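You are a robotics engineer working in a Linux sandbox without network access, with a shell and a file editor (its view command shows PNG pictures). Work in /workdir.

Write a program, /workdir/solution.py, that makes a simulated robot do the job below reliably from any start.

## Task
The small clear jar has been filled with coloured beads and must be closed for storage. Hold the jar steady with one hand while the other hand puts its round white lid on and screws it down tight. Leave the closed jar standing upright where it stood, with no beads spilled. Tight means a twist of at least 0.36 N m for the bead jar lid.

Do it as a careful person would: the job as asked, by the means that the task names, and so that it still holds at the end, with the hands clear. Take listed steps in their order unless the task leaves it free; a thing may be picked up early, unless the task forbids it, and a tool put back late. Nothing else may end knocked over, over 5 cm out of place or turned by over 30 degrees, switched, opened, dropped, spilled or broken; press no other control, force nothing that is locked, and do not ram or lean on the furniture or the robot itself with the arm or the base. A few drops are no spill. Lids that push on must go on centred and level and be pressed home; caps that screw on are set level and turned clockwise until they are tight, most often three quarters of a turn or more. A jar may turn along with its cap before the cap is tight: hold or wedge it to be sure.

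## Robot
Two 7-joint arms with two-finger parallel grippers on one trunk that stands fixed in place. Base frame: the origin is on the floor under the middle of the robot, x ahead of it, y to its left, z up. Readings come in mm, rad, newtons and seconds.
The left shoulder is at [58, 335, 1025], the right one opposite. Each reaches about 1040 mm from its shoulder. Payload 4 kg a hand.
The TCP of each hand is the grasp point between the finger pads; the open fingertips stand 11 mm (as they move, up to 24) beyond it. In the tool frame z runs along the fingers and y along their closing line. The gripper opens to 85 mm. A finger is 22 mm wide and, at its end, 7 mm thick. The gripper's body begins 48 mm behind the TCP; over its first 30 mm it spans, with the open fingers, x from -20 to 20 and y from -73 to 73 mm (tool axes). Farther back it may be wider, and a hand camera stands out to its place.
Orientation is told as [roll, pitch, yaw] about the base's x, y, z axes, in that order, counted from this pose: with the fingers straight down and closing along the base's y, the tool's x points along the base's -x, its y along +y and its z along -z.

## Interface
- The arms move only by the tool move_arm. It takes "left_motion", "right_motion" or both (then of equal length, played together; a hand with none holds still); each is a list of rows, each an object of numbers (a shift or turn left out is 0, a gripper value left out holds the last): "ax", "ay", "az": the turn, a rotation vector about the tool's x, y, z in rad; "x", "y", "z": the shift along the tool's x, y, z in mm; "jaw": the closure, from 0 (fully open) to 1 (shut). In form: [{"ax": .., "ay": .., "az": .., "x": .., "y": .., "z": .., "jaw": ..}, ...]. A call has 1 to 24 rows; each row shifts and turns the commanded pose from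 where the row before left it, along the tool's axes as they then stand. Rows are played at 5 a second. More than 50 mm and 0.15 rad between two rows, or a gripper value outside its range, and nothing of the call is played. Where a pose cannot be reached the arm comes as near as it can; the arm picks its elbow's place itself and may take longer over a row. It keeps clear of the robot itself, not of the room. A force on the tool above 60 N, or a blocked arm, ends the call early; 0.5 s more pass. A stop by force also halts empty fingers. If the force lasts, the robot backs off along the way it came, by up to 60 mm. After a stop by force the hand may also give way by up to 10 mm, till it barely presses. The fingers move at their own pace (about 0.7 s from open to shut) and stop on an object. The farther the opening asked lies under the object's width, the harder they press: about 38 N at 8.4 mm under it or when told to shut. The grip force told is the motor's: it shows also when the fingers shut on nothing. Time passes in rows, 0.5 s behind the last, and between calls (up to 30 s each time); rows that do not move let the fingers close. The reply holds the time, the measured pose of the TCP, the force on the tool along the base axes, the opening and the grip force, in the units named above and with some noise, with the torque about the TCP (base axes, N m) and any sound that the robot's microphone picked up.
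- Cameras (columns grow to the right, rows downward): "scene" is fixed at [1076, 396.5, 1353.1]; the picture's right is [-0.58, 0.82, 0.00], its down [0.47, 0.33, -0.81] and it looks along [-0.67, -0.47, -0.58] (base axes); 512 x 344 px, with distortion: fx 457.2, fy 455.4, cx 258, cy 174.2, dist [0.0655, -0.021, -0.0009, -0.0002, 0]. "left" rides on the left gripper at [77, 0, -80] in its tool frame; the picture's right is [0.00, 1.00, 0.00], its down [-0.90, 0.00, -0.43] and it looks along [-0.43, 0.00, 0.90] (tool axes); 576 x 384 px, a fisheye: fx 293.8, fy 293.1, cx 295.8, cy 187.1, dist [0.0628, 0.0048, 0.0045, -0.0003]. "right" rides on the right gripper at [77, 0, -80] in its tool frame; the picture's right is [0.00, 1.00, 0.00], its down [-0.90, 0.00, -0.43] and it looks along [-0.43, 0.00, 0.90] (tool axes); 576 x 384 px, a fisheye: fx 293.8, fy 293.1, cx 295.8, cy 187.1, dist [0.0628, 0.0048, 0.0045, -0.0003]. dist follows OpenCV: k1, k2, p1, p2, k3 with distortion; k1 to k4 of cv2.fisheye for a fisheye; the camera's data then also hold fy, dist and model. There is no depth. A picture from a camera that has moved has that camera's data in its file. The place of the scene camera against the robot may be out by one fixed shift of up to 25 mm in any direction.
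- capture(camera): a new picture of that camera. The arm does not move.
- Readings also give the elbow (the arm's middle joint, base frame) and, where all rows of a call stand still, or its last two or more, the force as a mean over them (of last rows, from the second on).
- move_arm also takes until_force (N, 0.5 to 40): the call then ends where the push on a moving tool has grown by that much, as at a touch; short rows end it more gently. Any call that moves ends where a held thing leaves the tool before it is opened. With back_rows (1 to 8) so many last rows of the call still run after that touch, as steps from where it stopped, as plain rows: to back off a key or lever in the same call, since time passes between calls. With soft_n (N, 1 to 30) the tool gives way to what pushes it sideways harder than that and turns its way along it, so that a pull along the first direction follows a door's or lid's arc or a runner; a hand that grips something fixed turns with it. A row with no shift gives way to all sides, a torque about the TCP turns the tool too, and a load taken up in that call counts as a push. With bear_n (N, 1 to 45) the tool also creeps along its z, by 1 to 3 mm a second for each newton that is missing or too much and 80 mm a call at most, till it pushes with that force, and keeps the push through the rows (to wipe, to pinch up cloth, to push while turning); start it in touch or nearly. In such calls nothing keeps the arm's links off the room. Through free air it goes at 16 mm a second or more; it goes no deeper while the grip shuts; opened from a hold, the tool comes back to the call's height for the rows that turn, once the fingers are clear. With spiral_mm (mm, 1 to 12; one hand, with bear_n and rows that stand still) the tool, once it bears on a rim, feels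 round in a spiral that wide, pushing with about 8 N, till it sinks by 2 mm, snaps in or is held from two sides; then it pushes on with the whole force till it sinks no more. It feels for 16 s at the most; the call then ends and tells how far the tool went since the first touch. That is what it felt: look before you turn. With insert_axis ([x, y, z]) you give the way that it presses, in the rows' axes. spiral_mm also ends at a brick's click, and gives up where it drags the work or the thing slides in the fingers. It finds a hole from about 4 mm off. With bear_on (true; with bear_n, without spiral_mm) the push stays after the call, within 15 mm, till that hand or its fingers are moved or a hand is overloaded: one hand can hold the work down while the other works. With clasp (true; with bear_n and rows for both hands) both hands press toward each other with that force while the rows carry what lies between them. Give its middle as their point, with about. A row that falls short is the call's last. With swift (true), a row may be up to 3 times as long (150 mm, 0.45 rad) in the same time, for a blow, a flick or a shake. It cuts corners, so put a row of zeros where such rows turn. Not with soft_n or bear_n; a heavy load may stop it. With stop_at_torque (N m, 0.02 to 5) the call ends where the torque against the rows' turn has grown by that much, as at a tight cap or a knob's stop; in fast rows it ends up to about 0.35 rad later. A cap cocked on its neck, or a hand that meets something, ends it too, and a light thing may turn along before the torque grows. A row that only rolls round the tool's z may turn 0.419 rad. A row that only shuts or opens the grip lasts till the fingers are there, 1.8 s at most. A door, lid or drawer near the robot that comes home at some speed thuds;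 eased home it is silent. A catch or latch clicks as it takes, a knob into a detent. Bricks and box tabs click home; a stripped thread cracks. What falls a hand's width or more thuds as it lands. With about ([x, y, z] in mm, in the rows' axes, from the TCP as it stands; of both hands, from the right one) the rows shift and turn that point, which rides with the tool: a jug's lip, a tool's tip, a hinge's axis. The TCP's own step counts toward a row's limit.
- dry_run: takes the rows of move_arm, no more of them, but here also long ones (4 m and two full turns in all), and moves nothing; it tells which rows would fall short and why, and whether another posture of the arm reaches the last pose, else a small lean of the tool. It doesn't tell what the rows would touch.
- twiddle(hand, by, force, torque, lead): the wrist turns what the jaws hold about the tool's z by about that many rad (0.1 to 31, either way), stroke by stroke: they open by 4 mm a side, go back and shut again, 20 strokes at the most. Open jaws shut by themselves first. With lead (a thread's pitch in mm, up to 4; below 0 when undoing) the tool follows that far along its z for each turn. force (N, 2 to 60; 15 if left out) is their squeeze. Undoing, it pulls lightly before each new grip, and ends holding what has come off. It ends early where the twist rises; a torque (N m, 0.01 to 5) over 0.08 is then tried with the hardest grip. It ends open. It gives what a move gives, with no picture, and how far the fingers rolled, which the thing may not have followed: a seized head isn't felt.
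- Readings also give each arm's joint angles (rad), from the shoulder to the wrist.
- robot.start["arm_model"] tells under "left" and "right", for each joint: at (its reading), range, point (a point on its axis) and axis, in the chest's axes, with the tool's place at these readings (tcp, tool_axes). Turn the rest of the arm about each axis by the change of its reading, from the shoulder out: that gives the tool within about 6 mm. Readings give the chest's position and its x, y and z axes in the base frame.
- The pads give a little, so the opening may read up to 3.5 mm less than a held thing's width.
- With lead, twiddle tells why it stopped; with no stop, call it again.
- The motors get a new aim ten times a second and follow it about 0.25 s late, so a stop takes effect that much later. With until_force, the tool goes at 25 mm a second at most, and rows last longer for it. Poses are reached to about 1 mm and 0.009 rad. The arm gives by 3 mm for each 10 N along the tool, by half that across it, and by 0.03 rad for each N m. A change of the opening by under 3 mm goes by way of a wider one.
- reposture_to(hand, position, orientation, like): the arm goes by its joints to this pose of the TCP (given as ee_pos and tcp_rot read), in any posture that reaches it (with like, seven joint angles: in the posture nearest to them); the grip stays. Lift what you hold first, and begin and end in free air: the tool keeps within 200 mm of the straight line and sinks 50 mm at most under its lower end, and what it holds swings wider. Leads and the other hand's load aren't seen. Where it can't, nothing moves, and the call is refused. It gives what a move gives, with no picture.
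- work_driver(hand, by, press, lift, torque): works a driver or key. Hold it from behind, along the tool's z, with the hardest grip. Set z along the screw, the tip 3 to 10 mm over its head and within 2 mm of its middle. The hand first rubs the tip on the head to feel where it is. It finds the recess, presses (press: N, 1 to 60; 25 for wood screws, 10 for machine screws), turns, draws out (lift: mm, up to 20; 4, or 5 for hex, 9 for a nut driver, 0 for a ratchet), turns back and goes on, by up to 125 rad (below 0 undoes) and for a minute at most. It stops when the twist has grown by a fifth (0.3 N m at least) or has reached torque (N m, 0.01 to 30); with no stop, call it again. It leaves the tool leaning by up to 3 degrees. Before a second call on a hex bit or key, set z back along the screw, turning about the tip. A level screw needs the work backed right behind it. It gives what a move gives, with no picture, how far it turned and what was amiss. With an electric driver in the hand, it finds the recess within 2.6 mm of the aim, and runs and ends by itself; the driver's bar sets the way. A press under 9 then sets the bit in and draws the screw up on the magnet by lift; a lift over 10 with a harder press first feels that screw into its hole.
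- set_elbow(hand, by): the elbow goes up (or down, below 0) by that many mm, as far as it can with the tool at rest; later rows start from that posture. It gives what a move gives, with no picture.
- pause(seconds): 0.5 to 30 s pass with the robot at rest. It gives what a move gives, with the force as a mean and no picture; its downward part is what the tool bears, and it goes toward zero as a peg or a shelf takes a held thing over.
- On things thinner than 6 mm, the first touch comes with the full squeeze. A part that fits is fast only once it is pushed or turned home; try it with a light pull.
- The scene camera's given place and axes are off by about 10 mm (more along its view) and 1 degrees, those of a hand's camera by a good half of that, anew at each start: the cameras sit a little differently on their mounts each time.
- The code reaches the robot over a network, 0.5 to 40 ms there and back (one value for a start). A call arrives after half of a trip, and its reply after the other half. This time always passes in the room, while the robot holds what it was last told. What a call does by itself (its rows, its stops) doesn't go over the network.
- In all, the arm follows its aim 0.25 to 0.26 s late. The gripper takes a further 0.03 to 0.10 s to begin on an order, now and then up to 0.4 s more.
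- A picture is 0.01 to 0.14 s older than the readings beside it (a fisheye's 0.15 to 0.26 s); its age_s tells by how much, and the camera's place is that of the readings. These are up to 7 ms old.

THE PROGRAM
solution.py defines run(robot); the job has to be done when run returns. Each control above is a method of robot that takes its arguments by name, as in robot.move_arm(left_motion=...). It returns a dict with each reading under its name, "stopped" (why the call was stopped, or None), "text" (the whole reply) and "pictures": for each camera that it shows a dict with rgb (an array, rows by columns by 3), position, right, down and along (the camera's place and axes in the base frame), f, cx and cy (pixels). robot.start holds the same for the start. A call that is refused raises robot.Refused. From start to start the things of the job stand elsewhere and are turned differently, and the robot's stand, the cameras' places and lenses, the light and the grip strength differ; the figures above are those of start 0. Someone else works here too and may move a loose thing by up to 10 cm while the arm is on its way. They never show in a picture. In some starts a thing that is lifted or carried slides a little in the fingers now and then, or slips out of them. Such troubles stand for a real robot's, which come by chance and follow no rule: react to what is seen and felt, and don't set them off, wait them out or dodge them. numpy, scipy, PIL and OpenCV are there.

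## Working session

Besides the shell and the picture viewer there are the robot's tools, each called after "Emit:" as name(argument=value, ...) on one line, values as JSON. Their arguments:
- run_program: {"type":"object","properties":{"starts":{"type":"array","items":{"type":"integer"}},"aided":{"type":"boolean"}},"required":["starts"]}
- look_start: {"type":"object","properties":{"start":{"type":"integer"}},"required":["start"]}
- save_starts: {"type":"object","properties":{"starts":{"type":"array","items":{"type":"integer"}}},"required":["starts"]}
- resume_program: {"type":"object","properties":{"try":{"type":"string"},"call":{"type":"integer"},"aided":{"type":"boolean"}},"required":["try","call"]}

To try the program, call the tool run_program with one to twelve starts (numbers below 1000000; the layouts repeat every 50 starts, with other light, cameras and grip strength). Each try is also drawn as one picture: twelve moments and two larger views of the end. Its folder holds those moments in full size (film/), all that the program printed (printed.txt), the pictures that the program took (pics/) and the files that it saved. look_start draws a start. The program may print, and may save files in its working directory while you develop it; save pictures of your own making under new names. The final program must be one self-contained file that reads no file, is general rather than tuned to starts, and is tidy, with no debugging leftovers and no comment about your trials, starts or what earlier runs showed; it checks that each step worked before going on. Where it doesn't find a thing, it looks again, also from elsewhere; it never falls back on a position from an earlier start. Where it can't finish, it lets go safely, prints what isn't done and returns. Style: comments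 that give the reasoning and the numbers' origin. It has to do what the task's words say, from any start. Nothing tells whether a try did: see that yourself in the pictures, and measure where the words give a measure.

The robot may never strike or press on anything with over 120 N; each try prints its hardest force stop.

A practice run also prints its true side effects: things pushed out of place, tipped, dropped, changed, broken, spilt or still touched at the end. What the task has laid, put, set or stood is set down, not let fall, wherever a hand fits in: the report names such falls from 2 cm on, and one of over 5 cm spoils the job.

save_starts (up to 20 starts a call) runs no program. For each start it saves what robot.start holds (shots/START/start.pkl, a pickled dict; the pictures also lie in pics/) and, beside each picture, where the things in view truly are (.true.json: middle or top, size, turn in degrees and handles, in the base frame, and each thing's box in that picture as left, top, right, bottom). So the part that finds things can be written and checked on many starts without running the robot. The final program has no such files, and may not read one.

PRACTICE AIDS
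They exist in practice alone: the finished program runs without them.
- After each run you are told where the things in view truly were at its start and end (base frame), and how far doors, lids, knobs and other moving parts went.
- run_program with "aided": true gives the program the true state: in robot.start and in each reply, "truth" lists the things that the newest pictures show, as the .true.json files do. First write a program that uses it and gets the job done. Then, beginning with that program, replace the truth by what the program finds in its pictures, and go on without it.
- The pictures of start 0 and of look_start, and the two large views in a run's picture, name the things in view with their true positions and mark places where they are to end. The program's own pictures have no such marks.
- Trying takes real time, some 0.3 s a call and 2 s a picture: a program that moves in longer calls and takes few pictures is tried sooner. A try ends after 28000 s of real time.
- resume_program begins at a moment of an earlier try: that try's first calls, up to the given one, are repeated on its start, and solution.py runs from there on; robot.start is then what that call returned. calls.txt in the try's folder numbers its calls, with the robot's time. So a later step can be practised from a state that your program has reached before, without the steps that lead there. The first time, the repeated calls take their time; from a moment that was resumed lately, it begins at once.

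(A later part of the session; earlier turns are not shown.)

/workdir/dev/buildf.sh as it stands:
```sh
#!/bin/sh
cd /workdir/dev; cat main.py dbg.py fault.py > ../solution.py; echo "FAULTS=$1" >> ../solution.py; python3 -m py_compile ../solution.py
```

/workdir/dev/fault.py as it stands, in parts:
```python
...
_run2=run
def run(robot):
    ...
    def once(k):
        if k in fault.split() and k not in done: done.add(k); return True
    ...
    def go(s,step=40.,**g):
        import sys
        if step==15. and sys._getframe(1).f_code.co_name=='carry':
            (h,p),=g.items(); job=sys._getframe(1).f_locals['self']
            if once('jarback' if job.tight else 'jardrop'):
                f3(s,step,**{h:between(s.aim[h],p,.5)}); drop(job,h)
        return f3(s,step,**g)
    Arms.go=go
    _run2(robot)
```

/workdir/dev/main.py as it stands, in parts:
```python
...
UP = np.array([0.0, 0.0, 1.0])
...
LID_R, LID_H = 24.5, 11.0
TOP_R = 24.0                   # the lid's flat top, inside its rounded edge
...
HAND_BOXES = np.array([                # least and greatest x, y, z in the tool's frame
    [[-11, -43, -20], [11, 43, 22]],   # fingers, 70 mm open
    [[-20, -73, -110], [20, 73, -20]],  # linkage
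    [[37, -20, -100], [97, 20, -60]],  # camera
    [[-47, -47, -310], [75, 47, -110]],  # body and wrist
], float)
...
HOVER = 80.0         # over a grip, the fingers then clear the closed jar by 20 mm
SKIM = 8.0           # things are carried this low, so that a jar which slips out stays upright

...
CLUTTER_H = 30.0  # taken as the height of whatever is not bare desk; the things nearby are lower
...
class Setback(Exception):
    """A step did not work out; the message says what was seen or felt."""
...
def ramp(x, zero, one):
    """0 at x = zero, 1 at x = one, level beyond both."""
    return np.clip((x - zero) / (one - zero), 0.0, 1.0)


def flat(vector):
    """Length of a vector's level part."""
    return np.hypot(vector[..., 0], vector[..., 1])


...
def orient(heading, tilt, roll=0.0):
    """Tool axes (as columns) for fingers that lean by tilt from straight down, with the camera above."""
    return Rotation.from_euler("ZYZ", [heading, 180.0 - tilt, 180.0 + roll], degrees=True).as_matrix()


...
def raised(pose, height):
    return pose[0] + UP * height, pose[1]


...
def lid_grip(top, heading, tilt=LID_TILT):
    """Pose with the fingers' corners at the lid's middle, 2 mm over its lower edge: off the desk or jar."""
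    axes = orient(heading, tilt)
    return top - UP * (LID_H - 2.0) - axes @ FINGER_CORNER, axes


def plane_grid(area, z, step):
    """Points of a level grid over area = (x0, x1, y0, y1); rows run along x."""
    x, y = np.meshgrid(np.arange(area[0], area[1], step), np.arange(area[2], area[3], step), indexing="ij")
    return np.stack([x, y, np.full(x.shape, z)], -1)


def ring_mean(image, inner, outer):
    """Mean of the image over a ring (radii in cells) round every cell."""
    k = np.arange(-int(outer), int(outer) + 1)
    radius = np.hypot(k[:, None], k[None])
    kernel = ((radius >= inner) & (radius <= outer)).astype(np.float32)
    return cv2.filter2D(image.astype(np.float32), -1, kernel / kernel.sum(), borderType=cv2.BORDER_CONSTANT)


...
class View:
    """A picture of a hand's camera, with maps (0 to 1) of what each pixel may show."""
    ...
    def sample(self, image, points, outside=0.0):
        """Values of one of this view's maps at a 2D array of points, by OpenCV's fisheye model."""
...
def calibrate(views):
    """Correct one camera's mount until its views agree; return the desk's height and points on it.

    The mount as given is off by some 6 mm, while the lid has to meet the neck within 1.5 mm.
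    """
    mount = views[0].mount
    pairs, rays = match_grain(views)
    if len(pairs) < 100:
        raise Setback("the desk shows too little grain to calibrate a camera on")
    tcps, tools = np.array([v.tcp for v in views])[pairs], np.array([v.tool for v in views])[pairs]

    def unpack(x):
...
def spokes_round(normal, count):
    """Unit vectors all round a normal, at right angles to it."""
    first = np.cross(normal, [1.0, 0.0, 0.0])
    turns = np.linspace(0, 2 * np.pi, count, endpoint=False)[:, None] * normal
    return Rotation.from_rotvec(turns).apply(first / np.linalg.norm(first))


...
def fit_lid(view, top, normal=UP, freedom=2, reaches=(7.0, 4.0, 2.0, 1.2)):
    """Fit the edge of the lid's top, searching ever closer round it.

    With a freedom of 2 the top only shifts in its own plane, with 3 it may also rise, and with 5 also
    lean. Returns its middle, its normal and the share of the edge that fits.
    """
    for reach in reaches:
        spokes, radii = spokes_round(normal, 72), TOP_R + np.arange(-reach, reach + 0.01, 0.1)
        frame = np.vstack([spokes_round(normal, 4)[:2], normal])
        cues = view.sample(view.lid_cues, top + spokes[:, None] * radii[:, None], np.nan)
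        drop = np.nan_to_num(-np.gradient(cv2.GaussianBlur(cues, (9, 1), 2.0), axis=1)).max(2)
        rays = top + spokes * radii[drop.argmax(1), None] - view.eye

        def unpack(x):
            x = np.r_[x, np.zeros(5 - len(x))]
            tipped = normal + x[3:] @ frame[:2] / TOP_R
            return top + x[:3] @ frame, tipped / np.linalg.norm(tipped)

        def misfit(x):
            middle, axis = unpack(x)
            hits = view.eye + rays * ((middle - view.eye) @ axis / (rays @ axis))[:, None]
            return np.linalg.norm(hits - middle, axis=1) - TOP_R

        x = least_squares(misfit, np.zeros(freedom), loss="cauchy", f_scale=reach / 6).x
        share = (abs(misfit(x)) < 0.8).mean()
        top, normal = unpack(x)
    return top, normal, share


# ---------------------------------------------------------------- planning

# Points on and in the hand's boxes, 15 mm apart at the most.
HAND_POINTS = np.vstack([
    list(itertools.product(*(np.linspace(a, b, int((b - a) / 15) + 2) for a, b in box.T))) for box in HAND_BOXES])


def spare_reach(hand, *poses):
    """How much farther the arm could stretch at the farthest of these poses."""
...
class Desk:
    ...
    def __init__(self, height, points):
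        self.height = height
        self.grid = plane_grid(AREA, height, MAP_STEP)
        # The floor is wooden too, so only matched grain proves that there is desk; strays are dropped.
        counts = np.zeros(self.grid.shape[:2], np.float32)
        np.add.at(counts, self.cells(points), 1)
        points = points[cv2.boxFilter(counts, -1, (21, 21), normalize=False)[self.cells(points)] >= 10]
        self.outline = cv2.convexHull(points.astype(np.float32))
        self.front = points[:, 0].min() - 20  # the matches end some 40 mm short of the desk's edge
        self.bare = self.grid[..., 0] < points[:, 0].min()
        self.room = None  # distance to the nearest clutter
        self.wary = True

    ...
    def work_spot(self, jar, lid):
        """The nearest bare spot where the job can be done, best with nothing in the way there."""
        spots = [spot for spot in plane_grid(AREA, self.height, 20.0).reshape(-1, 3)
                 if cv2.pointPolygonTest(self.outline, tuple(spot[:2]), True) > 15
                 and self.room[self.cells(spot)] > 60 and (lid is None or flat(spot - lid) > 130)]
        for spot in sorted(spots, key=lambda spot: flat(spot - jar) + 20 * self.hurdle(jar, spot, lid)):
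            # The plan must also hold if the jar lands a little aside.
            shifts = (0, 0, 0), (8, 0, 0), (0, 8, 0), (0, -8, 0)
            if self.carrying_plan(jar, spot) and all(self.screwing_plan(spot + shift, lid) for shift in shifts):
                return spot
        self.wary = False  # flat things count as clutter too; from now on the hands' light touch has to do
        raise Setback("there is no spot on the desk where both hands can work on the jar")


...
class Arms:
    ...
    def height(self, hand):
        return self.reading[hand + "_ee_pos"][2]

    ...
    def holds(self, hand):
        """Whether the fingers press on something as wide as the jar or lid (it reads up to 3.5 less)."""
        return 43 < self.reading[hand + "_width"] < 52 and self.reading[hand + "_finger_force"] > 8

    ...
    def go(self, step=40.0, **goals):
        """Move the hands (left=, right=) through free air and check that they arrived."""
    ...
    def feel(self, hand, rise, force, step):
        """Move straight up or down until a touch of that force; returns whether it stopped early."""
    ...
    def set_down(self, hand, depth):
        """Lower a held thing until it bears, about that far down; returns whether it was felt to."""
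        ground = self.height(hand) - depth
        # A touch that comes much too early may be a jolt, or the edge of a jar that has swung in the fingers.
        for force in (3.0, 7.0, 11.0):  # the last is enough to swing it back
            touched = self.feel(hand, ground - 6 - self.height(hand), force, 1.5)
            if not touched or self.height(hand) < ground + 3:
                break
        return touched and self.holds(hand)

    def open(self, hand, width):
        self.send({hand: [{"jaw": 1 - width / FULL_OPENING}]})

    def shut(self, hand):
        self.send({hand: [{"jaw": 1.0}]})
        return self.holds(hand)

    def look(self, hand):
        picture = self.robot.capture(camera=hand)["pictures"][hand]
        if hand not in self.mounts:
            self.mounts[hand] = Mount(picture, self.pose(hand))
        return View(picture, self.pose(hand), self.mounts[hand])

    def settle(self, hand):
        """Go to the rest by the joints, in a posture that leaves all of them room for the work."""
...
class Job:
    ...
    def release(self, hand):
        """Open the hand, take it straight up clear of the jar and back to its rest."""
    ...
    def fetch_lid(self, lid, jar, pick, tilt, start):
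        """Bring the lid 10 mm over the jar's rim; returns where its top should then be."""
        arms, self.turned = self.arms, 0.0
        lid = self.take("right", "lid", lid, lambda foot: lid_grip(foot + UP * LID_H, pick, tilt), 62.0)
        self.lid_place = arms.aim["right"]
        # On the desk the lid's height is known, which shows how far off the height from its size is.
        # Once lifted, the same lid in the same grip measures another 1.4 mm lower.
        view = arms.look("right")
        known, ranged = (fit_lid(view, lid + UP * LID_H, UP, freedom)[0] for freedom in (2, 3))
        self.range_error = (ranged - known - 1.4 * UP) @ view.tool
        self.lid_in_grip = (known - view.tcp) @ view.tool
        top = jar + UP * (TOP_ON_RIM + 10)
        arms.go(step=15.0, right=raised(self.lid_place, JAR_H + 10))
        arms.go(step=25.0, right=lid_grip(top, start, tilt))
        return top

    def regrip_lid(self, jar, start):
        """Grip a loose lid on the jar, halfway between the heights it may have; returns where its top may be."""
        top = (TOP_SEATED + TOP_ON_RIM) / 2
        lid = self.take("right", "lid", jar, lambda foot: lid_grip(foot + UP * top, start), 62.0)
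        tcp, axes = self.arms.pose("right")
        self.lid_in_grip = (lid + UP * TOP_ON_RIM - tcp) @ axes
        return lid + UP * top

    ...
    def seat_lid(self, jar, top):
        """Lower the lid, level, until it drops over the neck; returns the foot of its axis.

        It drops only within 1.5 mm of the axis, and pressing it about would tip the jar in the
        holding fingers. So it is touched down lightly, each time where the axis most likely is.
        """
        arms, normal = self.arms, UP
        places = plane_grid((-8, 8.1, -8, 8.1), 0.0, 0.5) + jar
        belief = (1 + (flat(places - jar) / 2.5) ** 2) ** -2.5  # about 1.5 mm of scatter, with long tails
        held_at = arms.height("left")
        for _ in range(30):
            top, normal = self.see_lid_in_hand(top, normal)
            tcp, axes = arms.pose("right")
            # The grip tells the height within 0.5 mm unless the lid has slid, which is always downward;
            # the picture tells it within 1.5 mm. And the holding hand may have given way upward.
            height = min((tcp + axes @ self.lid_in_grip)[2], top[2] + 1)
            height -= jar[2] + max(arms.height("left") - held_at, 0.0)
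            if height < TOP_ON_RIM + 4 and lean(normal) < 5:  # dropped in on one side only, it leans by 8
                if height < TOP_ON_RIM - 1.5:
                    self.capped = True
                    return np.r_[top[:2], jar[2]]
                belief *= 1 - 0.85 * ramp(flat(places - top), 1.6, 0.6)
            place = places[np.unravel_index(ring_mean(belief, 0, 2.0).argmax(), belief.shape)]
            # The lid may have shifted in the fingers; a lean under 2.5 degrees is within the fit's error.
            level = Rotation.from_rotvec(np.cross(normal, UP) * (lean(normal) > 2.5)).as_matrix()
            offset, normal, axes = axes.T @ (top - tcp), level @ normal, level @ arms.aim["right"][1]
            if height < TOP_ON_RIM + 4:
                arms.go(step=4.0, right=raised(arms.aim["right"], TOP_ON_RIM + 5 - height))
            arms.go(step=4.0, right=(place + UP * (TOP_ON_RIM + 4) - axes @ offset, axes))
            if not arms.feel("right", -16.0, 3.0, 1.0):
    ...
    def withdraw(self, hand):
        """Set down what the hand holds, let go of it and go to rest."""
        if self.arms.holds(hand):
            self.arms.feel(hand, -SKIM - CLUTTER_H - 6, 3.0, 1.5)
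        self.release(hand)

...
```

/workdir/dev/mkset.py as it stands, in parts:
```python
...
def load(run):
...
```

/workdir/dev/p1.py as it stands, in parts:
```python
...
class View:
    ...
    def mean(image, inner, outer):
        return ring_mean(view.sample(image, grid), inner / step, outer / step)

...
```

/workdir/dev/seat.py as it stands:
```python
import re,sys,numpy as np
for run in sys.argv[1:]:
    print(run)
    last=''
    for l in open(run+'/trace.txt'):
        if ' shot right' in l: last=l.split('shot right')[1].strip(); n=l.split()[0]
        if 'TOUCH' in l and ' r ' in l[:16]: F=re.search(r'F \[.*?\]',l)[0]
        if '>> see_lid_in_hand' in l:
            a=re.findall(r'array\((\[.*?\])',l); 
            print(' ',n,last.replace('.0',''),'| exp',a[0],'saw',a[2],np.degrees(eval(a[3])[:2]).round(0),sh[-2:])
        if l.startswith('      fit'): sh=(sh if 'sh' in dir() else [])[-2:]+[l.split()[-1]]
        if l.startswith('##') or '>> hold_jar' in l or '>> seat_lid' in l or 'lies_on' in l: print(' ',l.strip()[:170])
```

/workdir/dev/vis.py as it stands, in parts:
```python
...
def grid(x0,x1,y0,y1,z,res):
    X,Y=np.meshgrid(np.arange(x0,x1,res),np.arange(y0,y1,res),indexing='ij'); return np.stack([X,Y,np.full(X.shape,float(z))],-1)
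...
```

```bash
cd /workdir && python3 dev/seat.py runs/024_start122 runs/024_start126 runs/024_start129 | cut -c1-175
```

```text
runs/024_start122
  >> hold_jar [array([712.24,   1.02, 799.39]), np.float64(-70.0), np.float64(90.0)] -> [719.24  -0.55 799.39] 0.3s
  62 jar[719, 0, 828] y96 t0 lid[720, -1, 871] y-69 t0 | exp [719.24,  -0.55, 876.39] saw [720.07,  -0.39, 876.4 ] [-1.  1.] ['1.0', '1.0']
  66 jar[719, 0, 828] y96 t0 lid[720, -1, 864] y-69 t0 | exp [720.23,  -0.19, 869.  ] saw [720.26,  -0.21, 868.91] [-1.  1.] ['1.0', '0.96']
  71 jar[719, 0, 828] y96 t0 lid[719, -2, 861] y-69 t0 | exp [719.02,  -1.61, 866.81] saw [719.08,  -1.6 , 866.61] [-1.  1.] ['1.0', '1.0']
  76 jar[719, 0, 828] y96 t0 lid[718, -1, 862] y-69 t0 | exp [718.48,  -0.22, 866.89] saw [718.41,  -0.28, 867.15] [-1.  1.] ['1.0', '0.97']
  81 jar[719, 0, 828] y96 t0 lid[720, 0, 862] y-69 t0 | exp [719.61,   0.62, 867.15] saw [719.63,   0.61, 867.23] [-1.  1.] ['1.0', '0.93']
  86 jar[719, 0, 828] y96 t0 lid[720, -2, 861] y-69 t0 | exp [720.2 ,  -1.57, 867.04] saw [720.13,  -1.55, 867.01] [-1.  1.] ['1.0', '0.99']
  91 jar[719, 0, 828] y96 t0 lid[718, -2, 862] y-69 t0 | exp [717.86,  -1.67, 867.19] saw [717.96,  -1.66, 866.98] [-1.  1.] ['1.0', '1.0']
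  96 jar[719, 0, 828] y96 t0 lid[717, 0, 862] y-69 t0 | exp [717.66,   1.14, 866.88] saw [717.58,   1.09, 867.19] [-1.  1.] ['1.0', '0.99']
  101 jar[719, 0, 828] y96 t0 lid[721, -1, 861] y-69 t0 | exp [721.35,  -0.71, 867.09] saw [721.48,  -0.63, 866.72] [-1.  1.] ['1.0', '0.96']
  106 jar[719, 0, 828] y96 t0 lid[717, -1, 862] y-69 t0 | exp [717.21,  -0.53, 866.72] saw [717.14,  -0.56, 866.85] [-1.  1.] ['0.99', '1.0']
  111 jar[719, 0, 828] y96 t0 lid[719, 2, 862] y-69 t0 | exp [719.74,   2.34, 866.75] saw [719.73,   2.3 , 866.98] [-1.  1.] ['1.0', '0.92']
  116 jar[719, 0, 828] y96 t0 lid[719, -4, 861] y-69 t0 | exp [719.23,  -3.5 , 867.28] saw [719.34,  -3.37, 866.62] [-1.  1.] ['1.0', '1.0']
  121 jar[719, 0, 828] y96 t0 lid[721, 1, 862] y-69 t0 | exp [721.2 ,   1.33, 866.62] saw [721.09,   1.23, 867.25] [-0.  1.] ['1.0', '0.94']
  126 jar[719, 0, 828] y96 t0 lid[721, -3, 861] y-69 t0 | exp [721.41,  -2.45, 867.16] saw [721.48,  -2.33, 866.74] [-0.  1.] ['1.0', '0.94']
  131 jar[719, 0, 828] y96 t0 lid[717, -3, 861] y-69 t0 | exp [717.54,  -3.  , 866.45] saw [717.46,  -3.12, 866.68] [-1.  1.] ['1.0', '1.0']
  136 jar[719, 0, 828] y96 t0 lid[718, 0, 862] y-69 t0 | exp [718.47,   0.75, 866.96] saw [718.46,   0.74, 867.07] [-1.  1.] ['1.0', '0.96']
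  141 jar[719, 0, 828] y96 t0 lid[716, -2, 861] y-69 t0 | exp [716.26,  -1.36, 866.97] saw [716.36,  -1.28, 866.66] [-1.  1.] ['0.99', '1.0']
  146 jar[719, 0, 828] y96 t0 lid[718, 2, 862] y-69 t0 | exp [717.66,   2.44, 866.87] saw [717.5 ,   2.3 , 867.53] [-1.  1.] ['1.0', '0.97']
  151 jar[719, 0, 828] y96 t0 lid[723, 0, 862] y-69 t0 | exp [722.7 ,   0.58, 867.52] saw [722.84,   0.76, 867.01] [-1.  1.] ['1.0', '0.96']
  156 jar[719, 0, 828] y96 t0 lid[715, 0, 862] y-69 t0 | exp [715.74,   0.56, 866.61] saw [715.69,   0.47, 866.73] [-1.  1.] ['0.99', '1.0']
  161 jar[719, 0, 828] y96 t0 lid[721, -4, 861] y-69 t0 | exp [721.29,  -3.41, 866.94] saw [721.31,  -3.31, 866.73] [-1.  1.] ['1.0', '0.99']
  166 jar[719, 0, 828] y96 t0 lid[723, -2, 862] y-69 t0 | exp [723.08,  -1.34, 866.51] saw [723.1 ,  -1.31, 866.36] [-1.  1.] ['0.96', '0.97']
  171 jar[719, 0, 828] y96 t0 lid[722, 2, 862] y-69 t0 | exp [722.03,   2.1 , 866.67] saw [721.94,   2.01, 867.18] [-1.  1.] ['1.0', '0.96']
  176 jar[719, 0, 828] y96 t0 lid[718, 3, 862] y-69 t0 | exp [718.44,   3.81, 867.18] saw [718.41,   3.66, 867.49] [-1.  1.] ['1.0', '0.94']
  181 jar[719, -1, 828] y96 t0 lid[719, -1, 857] y-69 t0 | exp [719.41,  -0.54, 862.69] saw [719.48,  -0.41, 862.29] [-1.  1.] ['1.0', '0.93']
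  >> seat_lid [array([719.24,  -0.55, 799.39]), array([719.24,  -0.55, 876.39])] -> [719.48  -0.41 799.39] 4.3s
  ## The lid is tight: 0.53 N m after 288 degrees.
  ## Done: the closed jar stands in its place.
  ## calls 278 t 344.1
runs/024_start126
  >> hold_jar [array([760.44, 199.68, 800.2 ]), np.float64(-85.0), np.float64(63.0)] -> [760.17 198.89 800.2 ] 0.3s
  62 jar[758, 199, 828] y-113 t0 lid[760, 198, 872] y-67 t0 | exp [760.17, 198.89, 877.2 ] saw [760.56, 199.77, 877.67] [0. 1.] ['0.9', '1.0']
  66 jar[758, 199, 828] y-113 t0 lid[759, 198, 862] y-67 t0 | exp [759.73, 199.29, 866.77] saw [759.77, 199.21, 866.68] [1. 0.] ['0.93', '1.0']
  71 jar[758, 199, 828] y-113 t0 lid[760, 197, 862] y-67 t0 | exp [760.79, 198.69, 866.68] saw [760.73, 198.71, 866.68] [0. 0.] ['0.9', '0.99']
  76 jar[758, 199, 828] y-113 t0 lid[759, 196, 862] y-67 t0 | exp [759.51, 197.32, 866.78] saw [759.53, 197.3 , 866.76] [ 0. -0.] ['0.93', '1.0']
  81 jar[758, 199, 828] y-113 t0 lid[760, 199, 862] y-67 t0 | exp [761.13, 200.  , 866.66] saw [761.2 , 200.04, 866.52] [1. 0.] ['0.9', '0.94']
  86 jar[758, 199, 828] y-113 t0 lid[757, 198, 861] y-67 t0 | exp [758.14, 198.95, 866.64] saw [758.1 , 198.95, 866.83] [0. 1.] ['0.93', '1.0']
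  91 jar[758, 199, 828] y-113 t0 lid[760, 196, 862] y-67 t0 | exp [761.58, 197.63, 866.71] saw [761.58, 197.61, 866.48] [0. 0.] ['0.93', '0.97']
  96 jar[758, 199, 828] y-113 t0 lid[758, 200, 861] y-67 t0 | exp [759.2 , 201.29, 866.57] saw [759.2 , 201.26, 866.8 ] [1. 0.] ['0.92', '1.0']
  101 jar[758, 199, 828] y-113 t0 lid[762, 197, 862] y-67 t0 | exp [763.1 , 198.58, 866.71] saw [763.18, 198.63, 866.48] [1. 1.] ['0.93', '1.0']
  106 jar[758, 199, 828] y-113 t0 lid[758, 199, 857] y-67 t0 | exp [758.77, 200.23, 861.58] saw [758.68, 200.19, 861.88] [1. 0.] ['0.92', '1.0']
  >> seat_lid [array([760.17, 198.89, 800.2 ]), array([760.17, 198.89, 877.2 ])] -> [758.68 200.19 800.2 ] 1.8s
  ## The lid is tight: 0.60 N m after 266 degrees.
  ## Done: the closed jar stands in its place.
  ## calls 195 t 275.4
runs/024_start129
  >> hold_jar [array([800.82,  96.88, 800.09]), np.float64(-80.0), np.float64(68.0)] -> [798.56  99.1  800.09] 0.3s
  62 jar[799, 99, 828] y-159 t0 lid[799, 99, 871] y-72 t0 | exp [798.56,  99.1 , 877.09] saw [799.86,  99.01, 876.11] [1. 1.] ['0.92', '0.96']
  66 jar[799, 98, 829] y-159 t0 lid[799, 99, 859] y-72 t0 | exp [798.67,  98.55, 863.48] saw [798.68,  98.48, 863.6 ] [1. 1.] ['0.94', '1.0']
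  >> seat_lid [array([798.56,  99.1 , 800.09]), array([798.56,  99.1 , 877.09])] -> [798.68  98.48 800.09] 0.3s
  ## The lid is tight: 0.57 N m after 304 degrees.
  ## Done: the closed jar stands in its place.
  ## calls 162 t 246.3
```

```bash
cd /workdir && cat > dev/t41.py <<'E'
import re,glob,numpy as np
S=[]
for f in sorted(glob.glob('runs/01[678]*/trace.txt')+glob.glob('runs/02[1-9]*/trace.txt')):
    taps=[];touched=False
    for l in open(f):
        if '>> hold_jar' in l: jar=np.array(eval(re.sub(r'\s+',',',l.split('-> [')[1].split(']')[0].strip()).join('[]'))); taps=[];touched=False
        if 'feel<seat_lid' in l: touched=True
        if '>> see_lid_in_hand' in l and touched:
            a=re.findall(r'array\((\[.*?\])',l); taps.append(np.array(eval(a[2]))-jar)
        if '>> seat_lid' in l and taps: S.append(np.array(taps)); break
print(len(S),'taps',np.bincount([len(s) for s in S]))
fin=np.array([s[-1][:2] for s in S]); print('final offset mean',fin.mean(0).round(2),'sd',fin.std(0).round(2),'max',np.hypot(*fin.T).max().round(1))
g=np.stack(np.meshgrid(*[np.arange(-5,5.01,.1)]*2),-1)
best=[]
for sg in (1.2,1.6,2.0,2.5):
  pr=(1+(np.hypot(g[...,0],g[...,1])/sg)**2)**-2.5; pr/=pr.sum()
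  for r in (.6,.8,1.,1.2,1.4):
    for s in (.1,.2,.35):
        ll=0
        for t in S:
            b=pr.copy()
            for i,p in enumerate(t):
                q=.97/(1+np.exp((np.linalg.norm(g-p[:2],axis=2)-r)/s)); b*=q if i==len(t)-1 else 1-q
            ll+=np.log(b.sum())
        best.append((round(ll,1),sg,r,s))
print(sorted(best)[::-1][:8])
E
python3 dev/t41.py; ls runs/024_start122; cat > dev/t42.py <<'E'
import numpy as np,sys
sys.path.insert(0,'/workdir/dev')
from main import *
from multiprocessing import Pool
def sim(a):
    (hi,lo,w,ring,sg),r=a; rng=np.random.default_rng(1); places=plane_grid((-8,8.1,-8,8.1),0.,.5); N=[]
    for k in range(1500):
        ax=np.r_[rng.standard_t(5,2)*.9,0]; b=(1+(flat(places)/sg)**2)**-2.5
        for n in range(1,61):
            p=places[np.unravel_index(ring_mean(b,0,ring).argmax(),b.shape)]+np.r_[rng.normal(0,.5,2),0]
            if rng.random()<.97/(1+np.exp((flat(p-ax)-r)/.15)): break
            b=b*(1-w*ramp(flat(places-p),hi,lo)); ax[:2]+=rng.normal(0,.08,2)
        N.append(n)
    N=np.array(N); return a,round(N.mean(),2),np.percentile(N,95),round((N>30).mean(),3)
with Pool(4) as P:
    for o in P.map(sim,[(c,r) for r in (.7,1.,1.3) for c in [(1.6,.6,.85,2.,2.5),(1.3,.5,.9,2.,2.0),(1.2,.6,.85,2.,2.5),(1.2,.4,.9,2.,2.0),(1.4,.6,.85,2.,1.8)]]): print(o)
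E
OMP_NUM_THREADS=1 python3 dev/t42.py
```

```text
66 taps [ 0 33 10  6  4  6  1  0  2  2  0  0  0  0  0  1  0  0  0  0  0  0  0  0
  1]
final offset mean [0.05 0.25] sd [0.74 0.79] max 3.0
[(np.float64(-109.7), 1.2, 1.2, 0.35), (np.float64(-110.0), 1.2, 1.2, 0.2), (np.float64(-110.8), 1.2, 1.2, 0.1), (np.float64(-111.5), 1.2, 1.4, 0.35), (np.float64(-112.0), 1.2, 1.0, 0.35), (np.float64(-112.2), 1.2, 1.0, 0.2), (np.float64(-112.2), 1.2, 1.0, 0.1), (np.float64(-113.1), 1.2, 1.4, 0.2)]
calls.txt
err.pkl
film
film.png
log.pkl
pics
printed.txt
solution.py
trace.txt
(((1.6, 0.6, 0.85, 2.0, 2.5), 0.7), np.float64(15.98), np.float64(60.0), np.float64(0.199))
(((1.3, 0.5, 0.9, 2.0, 2.0), 0.7), np.float64(12.37), np.float64(60.0), np.float64(0.127))
(((1.2, 0.6, 0.85, 2.0, 2.5), 0.7), np.float64(13.5), np.float64(60.0), np.float64(0.152))
(((1.2, 0.4, 0.9, 2.0, 2.0), 0.7), np.float64(11.78), np.float64(60.0), np.float64(0.121))
(((1.4, 0.6, 0.85, 2.0, 1.8), 0.7), np.float64(11.9), np.float64(60.0), np.float64(0.124))
(((1.6, 0.6, 0.85, 2.0, 2.5), 1.0), np.float64(5.93), np.float64(23.049999999999955), np.float64(0.031))
(((1.3, 0.5, 0.9, 2.0, 2.0), 1.0), np.float64(5.88), np.float64(22.0), np.float64(0.031))
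(((1.2, 0.6, 0.85, 2.0, 2.5), 1.0), np.float64(5.62), np.float64(21.0), np.float64(0.029))
(((1.2, 0.4, 0.9, 2.0, 2.0), 1.0), np.float64(5.92), np.float64(25.0), np.float64(0.037))
(((1.4, 0.6, 0.85, 2.0, 1.8), 1.0), np.float64(5.89), np.float64(22.0), np.float64(0.03))
(((1.6, 0.6, 0.85, 2.0, 2.5), 1.3), np.float64(3.68), np.float64(14.0), np.float64(0.012))
(((1.3, 0.5, 0.9, 2.0, 2.0), 1.3), np.float64(4.1), np.float64(16.0), np.float64(0.018))
(((1.2, 0.6, 0.85, 2.0, 2.5), 1.3), np.float64(4.1), np.float64(14.0), np.float64(0.02))
(((1.2, 0.4, 0.9, 2.0, 2.0), 1.3), np.float64(3.93), np.float64(14.0), np.float64(0.017))
(((1.4, 0.6, 0.85, 2.0, 1.8), 1.3), np.float64(3.81), np.float64(13.0), np.float64(0.017))
```

```bash
cd /workdir && python3 - <<'E'
s=open('dev/main.py').read()
def rep(a,b):
    global s
    assert s.count(a)==1,(s.count(a),a)
    s=s.replace(a,b)
a=s.index("        ground = self.height(hand) - depth\n");b=s.index("    def open(self")
s=s[:a]+'''        ground = self.height(hand) - depth
        if not self.feel(hand, -depth - 6, 3.0, 1.5):
            return False
        if self.height(hand) > ground + 3:  # either the thing has slid down in the fingers, or that was a jolt
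            self.feel(hand, ground - 6 - self.height(hand), 6.0, 1.5)
        return self.holds(hand)

'''+s[b:]
rep("(flat(places - jar) / 2.5) ** 2) ** -2.5  # about 1.5 mm of scatter, with long tails","(flat(places - jar) / 1.6) ** 2) ** -2.5  # about 1 mm of scatter, with long tails")
rep("belief *= 1 - 0.85 * ramp(flat(places - top), 1.6, 0.6)","belief *= 1 - 0.8 * ramp(flat(places - top), 1.5, 0.6)")
rep("It drops only within 1.5 mm of the axis","It drops only within 1.2 mm of the axis")
rep("meet the neck within 1.5 mm","meet the neck within 1.2 mm")
open('dev/main.py','w').write(s)
E
cd dev && cat > t43.py <<'E'
from mkset import *
from PIL import Image
import os
tiles=[]
for run in ('020_start62','020_start63','024_start122','024_start126'):
    d=load('/workdir/runs/'+run); k=0
    for e,p,m in d['right'][0][6:]:
        T={t['name']:t for t in e['read'].get('truth',[])}; L=T.get('bead jar lid')
        if not L or L['centre'][2]>810 or p[0][2]>925 or flat(p[0]-np.array(L['centre']))>30: continue
        if run<'021' and abs(L.get('tilt',0))<90: continue
        v=View(e['pic'],p,m); c=L['centre']
        im=v.sample(v.rgb,plane_grid((c[0]-36,c[0]+36,c[1]-36,c[1]+36),811.,.25)); tiles.append(im); print(run,e['n'],L,p[0]); k+=1
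        if k==(3 if run<'021' else 2): break
n=len(tiles); W=np.zeros((2*288,5*288,3),np.uint8)
for i,t in enumerate(tiles[:10]): W[i//5*288:i//5*288+288,i%5*288:i%5*288+288]=np.clip(t,0,255)
Image.fromarray(W).save('/tmp/v.png')
E
python3 t43.py | cut -c1-200
```

```text
020_start62 89 {'name': 'bead jar lid', 'centre': [872.0, 75.0, 808.0], 'size': [49.0, 49.0, 11.0], 'yaw': 124.0, 'tilt': 173, 'foot_top_z': [799.0, 818.0]} [870.7  72.6 908.3]
020_start62 93 {'name': 'bead jar lid', 'centre': [871.0, 77.0, 809.0], 'size': [49.0, 49.0, 11.0], 'yaw': 125.0, 'tilt': 172, 'foot_top_z': [800.0, 818.0]} [863.9  71.  825.9]
020_start62 300 {'name': 'bead jar lid', 'centre': [863.0, 68.0, 805.0], 'size': [49.0, 49.0, 11.0], 'yaw': 46.0, 'tilt': 180, 'foot_top_z': [800.0, 811.0]} [863.7  66.1 903.6]
020_start63 92 {'name': 'bead jar lid', 'centre': [756.0, -44.0, 805.0], 'size': [49.0, 49.0, 11.0], 'yaw': 64.0, 'tilt': 180, 'foot_top_z': [800.0, 811.0]} [751.2 -51.7 903.2]
020_start63 96 {'name': 'bead jar lid', 'centre': [756.0, -44.0, 806.0], 'size': [49.0, 49.0, 11.0], 'yaw': 64.0, 'tilt': 180, 'foot_top_z': [800.0, 811.0]} [752.8 -50.4 825.3]
020_start63 282 {'name': 'bead jar lid', 'centre': [756.0, -46.0, 805.0], 'size': [49.0, 49.0, 11.0], 'yaw': 60.0, 'tilt': 180, 'foot_top_z': [800.0, 811.0]} [751.7 -52.6 905.1]
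024_start122 54 {'name': 'bead jar lid', 'centre': [820.0, -90.0, 805.0], 'size': [49.0, 49.0, 11.0], 'yaw': -90.0, 'tilt': 0, 'foot_top_z': [800.0, 811.0]} [817.2 -97.1 905.8]
024_start122 58 {'name': 'bead jar lid', 'centre': [822.0, -91.0, 806.0], 'size': [49.0, 49.0, 11.0], 'yaw': -90.0, 'tilt': 0, 'foot_top_z': [800.0, 811.0]} [818.9 -98.1 824.7]
024_start126 54 {'name': 'bead jar lid', 'centre': [820.0, -40.0, 805.0], 'size': [49.0, 49.0, 11.0], 'yaw': -90.0, 'tilt': 0, 'foot_top_z': [800.0, 811.0]} [813.6 -44.7 905. ]
024_start126 58 {'name': 'bead jar lid', 'centre': [820.0, -40.0, 806.0], 'size': [49.0, 49.0, 11.0], 'yaw': -90.0, 'tilt': 0, 'foot_top_z': [800.0, 811.0]} [814.3 -45.1 824.5]
```

View /tmp/v.png

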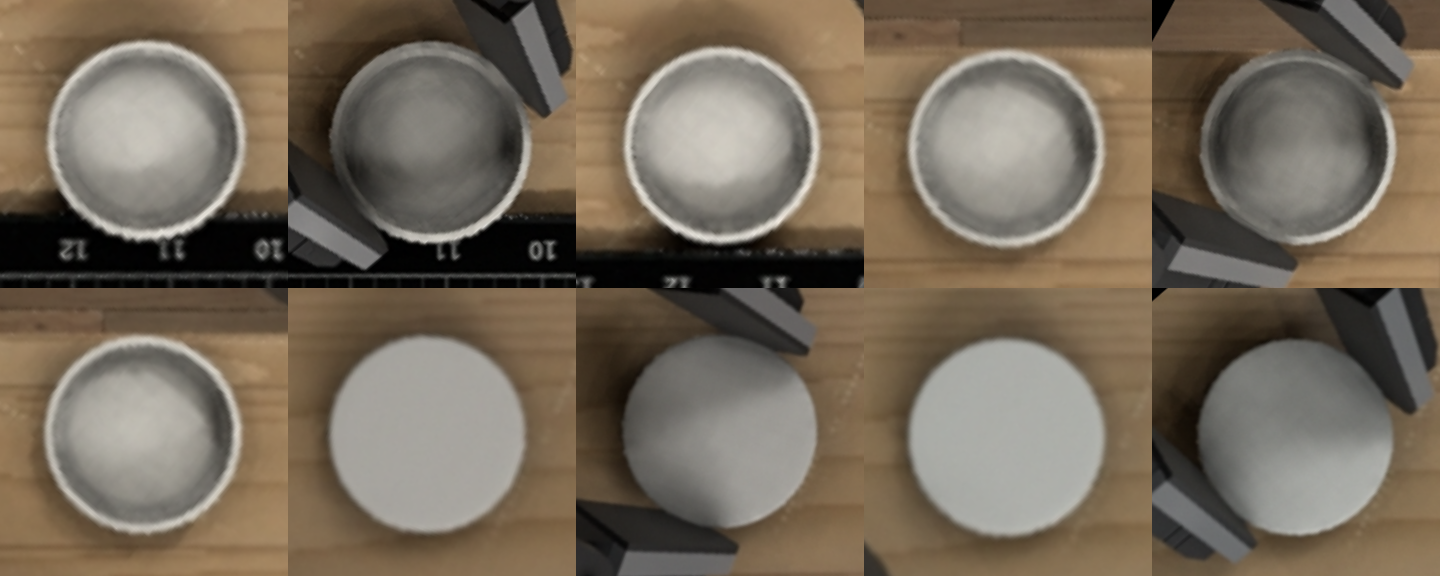

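```bash
cd /workdir/dev && cat > t44.py <<'E'
import pickle,numpy as np
from main import *
from PIL import Image,ImageDraw
T=[]
for r in ('022_start100','022_start107','022_start102'):
    desk,V=pickle.load(open(f'views/{r}.pkl','rb')); x=[v for v in V if v['cam']=='right'][0]; v=View(x['pic'],x['pose'],x['mount'])
    im=Image.fromarray(np.uint8(np.clip(v.sample(v.rgb,plane_grid((560,1060,-330,130),desk.height,1.)),0,255))); D=ImageDraw.Draw(im)
    for X in range(600,1050,50): D.line([0,X-560,25,X-560],fill='red'); D.text((28,X-565),str(X),fill='yellow')
    D.line([100,desk.front-560,200,desk.front-560],fill='cyan'); T.append(np.array(im)); print(desk.front)
Image.fromarray(np.hstack(T)).save('/tmp/v.png')
E
python3 t44.py
```

```text
631.4896906052228
676.3404556857629
720.5589485169545
```

View /tmp/v.png

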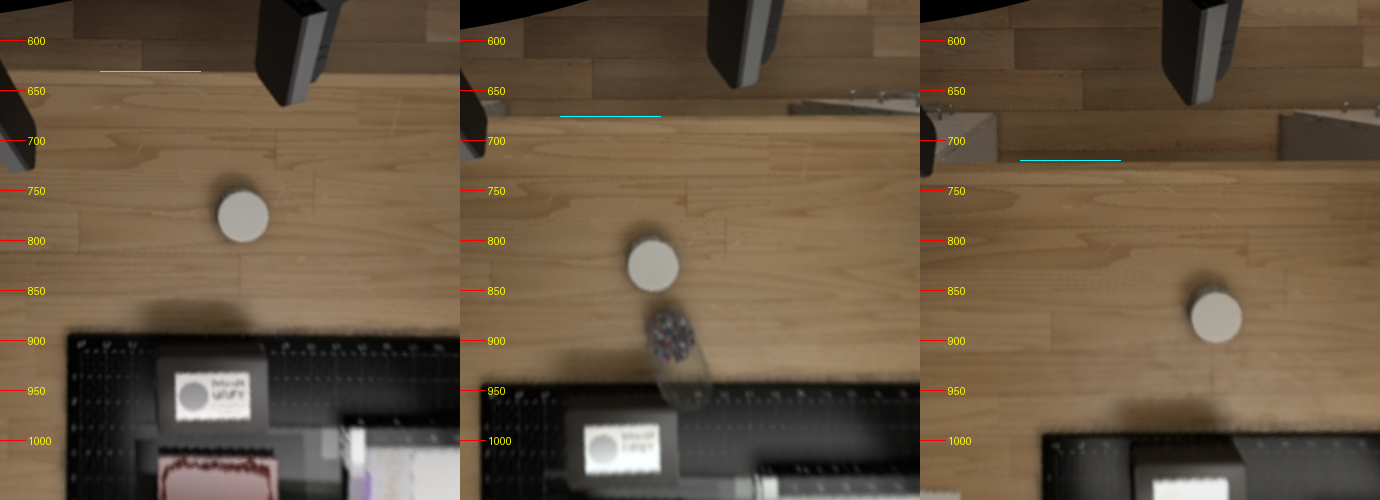

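```bash
cd /workdir && python3 - <<'E'
import glob,re,collections
C=collections.Counter()
for f in sorted(glob.glob('runs/01[678]*/trace.txt')+glob.glob('runs/02[1-9]*/trace.txt')):
    for l in open(f):
        if '>> work_spot' in l:
            a=re.findall(r'array\((\[.*?\])',l); lid=eval(a[1]); sp=l.split('-> [')[1].split()
            C[(round(lid[0]/50)*50+20 if 0 else int(round((lid[0]-770)/50)*50+770),float(sp[0]))]+=1; break
print(sorted(C.items()))
E
cat dev/t30.py | head -50; cat dev/mkdesks.py | head -30
```

```text
[((770, 660.0), 1), ((770, 680.0), 3), ((770, 700.0), 1), ((770, 760.0), 1), ((820, 700.0), 1), ((820, 720.0), 4), ((820, 760.0), 3), ((820, 780.0), 2), ((820, 800.0), 9), ((870, 760.0), 1), ((870, 780.0), 6), ((870, 800.0), 17)]
import pickle,time,sys,numpy as np
from main import *
from multiprocessing import Pool
D=pickle.load(open('desks.pkl','rb'))
def case(a):
    k,seed=a; d=D[k]; rng=np.random.default_rng(seed)
    desk=Desk(d['h'],d['points']); desk.mark_bare(d['bare'])
    jar,lid=np.r_[d['jar'][:2],d['h']],np.r_[d['lid'][:2],d['h']]
    desk.note_thing(jar); desk.note_thing(lid)
    edge=round((lid[0]-170)/50)*50
    mode=seed%4
    while True:
        j,l=jar.copy(),lid.copy()
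        if mode in(1,2,3): j[:2]=edge+rng.uniform(60,240),rng.uniform(-200,280)
        an=rng.uniform(0,6.28); sh=rng.uniform(50,100)*np.array([np.cos(an),np.sin(an),0])
        if mode==2: j+=sh
        if mode==3: l+=sh
        if mode==0 or flat(j-l)>60 and edge+35<j[0]<edge+275 and edge+35<l[0]<edge+275: break
    desk.note_thing(j); desk.note_thing(l); t=time.time(); res=''
    for tr in range(2):
        try:
            if desk.screwing_plan(j,l): res+='here'; spot=j; break
            spot=desk.work_spot(j,l); res+='carry%d'%desk.hurdle(j,spot,l)
            if not desk.carrying_plan(spot,j): res+=' NOBACK'
            break
        except Setback: res+='unwary '
    return k,mode,res,j[:2].round(),l[:2].round(),edge,round(time.time()-t,1)
if __name__=='__main__':
    with Pool(2) as P: out=P.map(case,[(k,4*i*100+n*400+m) for i,k in enumerate(D) for n in range(4) for m in range(4) if m or not n])
    import collections
    print(collections.Counter((o[1],o[2]) for o in out)); print('max t',max(o[-1] for o in out))
    for o in out:
        if o[2] not in('here','carry0'): print(o)
import sys,glob,pickle,os,numpy as np
from multiprocessing import Pool
from main import *
R0=np.diag([-1.,1,-1])
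def one(run):
    log=pickle.load(open(f'{run}/log.pkl','rb')); V={};hs=[];ps=[];T={}
    for cam in HANDS:
        out=[];m=None
        for e in log:
            if e['cam']!=cam or len(out)==6: continue
            s=e['last']; pose=np.array(s[cam+'_ee_pos']),Rotation.from_euler('xyz',s[cam+'_tcp_rot']).as_matrix()@R0
            if m is None: m=Mount(e['pic'],pose)
            out.append(View(e['pic'],pose,m))
            for t in e['read'].get('truth',[]): T.setdefault(t['name'],np.array(t['centre']))
        h,p=calibrate(out); hs.append(h); ps.append(p); V[cam]=out
    d=Desk(np.mean(hs),np.vstack(ps))
    for v in V['left']+V['right']: d.note_view(v)
    return run.split('/')[-1],dict(h=np.mean(hs),points=np.vstack(ps),bare=d.bare,jar=T['bead jar'],lid=T['bead jar lid'])
if __name__=='__main__':
    runs=[r for a in sys.argv[1:] for r in sorted(glob.glob('/workdir/runs/%s_start*'%a)) if os.path.exists(r+'/log.pkl')]
    with Pool(2) as P: out=dict(P.map(one,runs))
    pickle.dump(out,open('/workdir/dev/desks.pkl','wb')); print(len(out))
```

```bash
cd /workdir && python3 - <<'E'
s=open('dev/main.py').read()
def rep(a,b):
    global s
    assert s.count(a)==1,(s.count(a),a)
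    s=s.replace(a,b)
rep('''        self.front = points[:, 0].min() - 20  # the matches end some 40 mm short of the desk's edge
        self.bare = self.grid[..., 0] < points[:, 0].min()
''','''        self.front = points[:, 0].min()
        self.bare = self.grid[..., 0] < self.front
''')
rep('''        """The nearest bare spot where the job can be done, best with nothing in the way there."""''','''        """The nearest bare spot well in from the edge where the job can be done, best with a free way there."""''')
rep("tuple(spot[:2]), True) > 15","tuple(spot[:2]), True) > 35")
open('dev/main.py','w').write(s)
t=open('dev/t30.py').read()
t=t.replace("edge=round((lid[0]-170)/50)*50","edge=round((lid[0]-170)/50)*50+35").replace("rng.uniform(60,240)","rng.uniform(35,215)").replace("edge+35<j[0]<edge+275 and edge+35<l[0]<edge+275","edge+25<j[0]<edge+240 and edge+25<l[0]<edge+240").replace("Pool(2)","Pool(4)")
open('dev/t30.py','w').write(t)
E
cd dev; export OMP_NUM_THREADS=1 OPENBLAS_NUM_THREADS=1; time python3 mkdesks.py 021 022 023; time python3 t30.py > /tmp/t30.out; head -2 /tmp/t30.out; grep -c . /tmp/t30.out; grep -v "carry11\|carry30'" /tmp/t30.out | tail -n +3 | cut -c1-150 | head -30
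```

```text
36
Counter({(3, 'carry0'): 98, (2, 'carry0'): 92, (1, 'carry0'): 84, (3, 'here'): 44, (1, 'here'): 43, (2, 'here'): 41, (0, 'carry0'): 26, (1, 'carry11'): 17, (2, 'carry11'): 10, (0, 'here'): 8, (0, 'carry11'): 2, (3, 'carry11'): 2, (2, 'unwary carry0'): 1})
max t 10.0
34
real	1m54.976s
user	3m8.437s
sys	0m16.030s

real	1m27.924s
user	2m49.067s
sys	0m1.070s
```

```bash
cd /workdir/dev && cat > t45.py <<'E'
import numpy as np,itertools
from main import *
np.set_printoptions(precision=0,suppress=True)
def boxes(w):
    B=[[[-11,w/2,-16],[11,w/2+8,22]],[[-11,-w/2-8,-16],[11,-w/2,22]],[[-14,w/2,-48],[14,w/2+22,-16]],[[-14,-w/2-22,-48],[14,-w/2,-16]],[[-20,-66,-110],[20,66,-48]],HAND_BOXES[2],HAND_BOXES[3]]
    return np.array(B,float)
def pts(B): return np.vstack([list(itertools.product(*(np.linspace(a,b,int((b-a)/3)+2) for a,b in x.T))) for x in B[:6]])
def gap(a,wa,b,wb):
    P=((a[0]+pts(boxes(wa))@a[1].T-b[0])@b[1])[:,None]; B=boxes(wb)
    return np.linalg.norm(P-np.clip(P,B[:,0],B[:,1]),axis=2).min(0)
m=np.array([700.,0,980])
for tilt in (45,58):
  for sep in (80,90,100,110):
    for ahead in (10,16):
        g=lid_grip(m+UP*5.5,sep/2,tilt); o=[]
        for roll in (0,180):
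            A=orient(-sep/2,90,roll); t=(m-ahead*A[:,2],A)
            o.append(np.minimum(gap(g,49,t,62),gap(g,60,t,49)))
        print(tilt,sep,ahead,*o)
E
python3 t45.py; cat > t46.py <<'E'
from mkset import *
import cv2
def hollow(view,top):
    rim,inside=(view.sample(view.rgb,(top+spokes_round(UP,72)*r)[None]).sum(2) for r in (TOP_R-1.0,TOP_R-4.0))
    return np.median(rim/inside)
def one(run):
    d=load(run); o=[]
    for e,p,m in d['right'][0][6:]:
        T={t['name']:t for t in e['read'].get('truth',[])}; L=T.get('bead jar lid')
        if not L or L['centre'][2]>810 or p[0][2]>840: continue
        v=View(e['pic'],p,m); c=np.r_[L['centre'][:2],d['right'][1]+11]
        o.append((L.get('tilt',0)>90,round(float(hollow(v,fit_lid(v,c,UP,2)[0])),2),round(float(hollow(v,fit_lid(v,c,UP,3)[0])),2)))
    return o
with Pool(4) as P: o=sum(P.map(one,glob.glob('/workdir/runs/020_start6[23]')+glob.glob('/workdir/runs/02[34]_*')),[])
for k in (True,False): print(k,sorted(x[1] for x in o if x[0]==k),sorted(x[2] for x in o if x[0]==k))
E
OMP_NUM_THREADS=1 OPENBLAS_NUM_THREADS=1 python3 t46.py
```

```text
45 80 10 [12.  4.  7.  2.  2.  0. 44.] [ 4. 12.  2.  7.  2. 46. 44.]
45 80 16 [10.  3.  7.  2.  8.  5. 50.] [ 3. 10.  2.  7.  8. 51. 50.]
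45 90 10 [ 8.  9.  5.  8.  6.  8. 54.] [ 9.  8.  8.  5.  6. 46. 54.]
45 90 16 [ 7.  8.  5.  8. 12. 12. 60.] [ 8.  7.  8.  5. 12. 50. 60.]
45 100 10 [ 4. 14.  1. 14. 12. 20. 60.] [14.  4. 14.  1. 12. 46. 62.]
45 100 16 [ 3. 14.  1. 14. 18. 24. 66.] [14.  3. 14.  1. 18. 51. 68.]
45 110 10 [ 0.  9.  0. 20. 17. 25. 67.] [ 9.  0. 20.  0. 17. 47. 70.]
45 110 16 [ 0. 14.  0. 20. 23. 31. 73.] [14.  0. 20.  0. 23. 52. 76.]
58 80 10 [ 5.  8.  0.  6.  0. 10. 44.] [ 8.  5.  6.  0.  0. 47. 44.]
58 80 16 [ 4.  7.  0.  6.  5. 11. 50.] [ 7.  4.  6.  0.  5. 51. 50.]
58 90 10 [ 3. 13.  0. 12.  6. 18. 54.] [13.  3. 12.  0.  6. 46. 54.]
58 90 16 [ 1. 13.  0. 12.  6. 24. 60.] [13.  1. 12.  0.  6. 50. 60.]
58 100 10 [ 0. 17.  0. 18. 11. 23. 63.] [17.  0. 18.  0. 11. 46. 64.]
58 100 16 [ 0. 18.  0. 18. 14. 29. 69.] [18.  0. 18.  0. 14. 51. 70.]
58 110 10 [ 0. 13.  0. 23. 18. 31. 74.] [13.  0. 23.  0. 18. 48. 75.]
58 110 16 [ 0. 17.  0. 23. 24. 37. 80.] [17.  0. 23.  0. 24. 52. 81.]
True [1.26, 1.33, 1.33, 1.35, 1.37, 1.39, 1.47, 1.47, 1.48, 1.51, 1.52, 1.54, 1.61] [1.35, 1.39, 1.41, 1.41, 1.43, 1.43, 1.56, 1.59, 1.59, 1.62, 1.64, 1.67, 1.68]
False [0.85, 0.91, 0.91, 0.91, 0.92, 0.92, 0.92, 0.92, 0.92, 0.93, 0.93, 0.93, 0.93, 0.93, 0.93, 0.93, 0.93, 0.94, 0.94, 0.94, 0.94, 0.94, 0.94, 0.94, 0.94, 0.94, 0.94] [0.8, 0.8, 0.83, 0.83, 0.84, 0.84, 0.85, 0.86, 0.86, 0.86, 0.86, 0.87, 0.87, 0.88, 0.88, 0.88, 0.88, 0.88, 0.89, 0.89, 0.89, 0.89, 0.89, 0.9, 0.91, 0.91, 0.93]
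```

```bash
cd /workdir && cp dev/main.py dev/main_v4.py && python3 - <<'E'
s=open('dev/main.py').read()
def rep(a,b):
    global s
    assert s.count(a)==1,(s.count(a),a)
    s=s.replace(a,b)
rep('''    return top, normal, share


# ---------------------------------------------------------------- planning
''','''    return top, normal, share


def is_hollow(view, top):
    """Whether the lid shows its open side: a rim 1.3 to 1.6 times as bright as the shade inside it."""
    rim, inside = view.sample(view.rgb, top + spokes_round(UP, 72) * [[[TOP_R - 1]], [[TOP_R - 4]]]).sum(2)
    return np.median(rim / inside) > 1.12  # its top gives 0.9


# ---------------------------------------------------------------- planning
''')
rep('''        self.range_error = (ranged - known - 1.4 * UP) @ view.tool
''','''        if is_hollow(view, known):
            self.turn_lid_over(tilt)
            raise Setback("the lid had fallen upside down")
        self.range_error = (ranged - known - 1.4 * UP) @ view.tool
''')
rep('''    def regrip_lid(self, jar, start):
''','''    def turn_lid_over(self, tilt):
        """Hand the lid to the left hand, which rolls it over, and bring it back over its place."""
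        arms, over = self.arms, raised(self.lid_place, HAND_OVER_HEIGHT)
        middle = np.array([HAND_OVER_X, 0.0, self.desk.height + HAND_OVER_HEIGHT])
        giver = lid_grip(middle + UP * LID_H / 2, 44.0, tilt)

        def taker(roll, back=0.0):
            """Level and nearly square to the giver, with the fingertips 5 mm past the lid's middle."""
            axes = orient(-44.0, 90.0, roll)
            return middle - (16.0 + back) * axes[:, 2], axes

        self.release("left")
        arms.go(step=15.0, right=over)
        arms.go(step=25.0, right=giver, left=taker(0, HOVER))
        arms.open("left", 62.0)
        arms.go(step=10.0, left=taker(0))
        arms.pass_over("right", "left")
        arms.go(step=15.0, right=(giver[0] - 130 * giver[1][:, 2], giver[1]))  # clear of the left camera's swing
        for roll in (90, 180):
            arms.go(left=taker(roll))
        arms.go(step=10.0, right=giver)
        arms.pass_over("left", "right")
        arms.go(step=10.0, left=taker(180, HOVER))
        arms.go(step=25.0, right=over)
        arms.settle("left")

    def regrip_lid(self, jar, start):
''')
rep('''    def look(self, hand):
''','''    def pass_over(self, giver, taker):
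        if not self.shut(taker):
            raise Setback(f"the {taker} hand has no hold on what the {giver} hand offers")
        self.open(giver, 60.0)

    def look(self, hand):
''')
rep('''SKIM = 8.0 ''','''HAND_OVER_X, HAND_OVER_HEIGHT = 720.0, 160.0  # between the arms, with room for a hand's camera underneath
SKIM = 8.0 ''')
rep('''            self.arms.feel(hand, -SKIM - CLUTTER_H - 6, 3.0, 1.5)
''','''            self.arms.feel(hand, self.desk.height - self.arms.height(hand), 3.0, 1.5)
''')
open('dev/main.py','w').write(s)
f=open('dev/fault.py').read()
f=f.replace("    _run2(robot)\n",'''    h0=is_hollow
    globals()['is_hollow']=lambda v,t: True if once('flip') else h0(v,t)
    f4=Job.screw_lid
    def screw(s,jar,start):
        o=f4(s,jar,start)
        if once('spin'):
            t0=s.turned
            for t in f1(s,jar,start,1):
                if s.turned>t0+70: break
        return o
    Job.screw_lid=screw
    _run2(robot)
''')
open('dev/fault.py','w').write(f)
E
sh dev/buildf.sh "{152:'flip',153:'flip',117:'spin'}"
```

```text
(no output)
```

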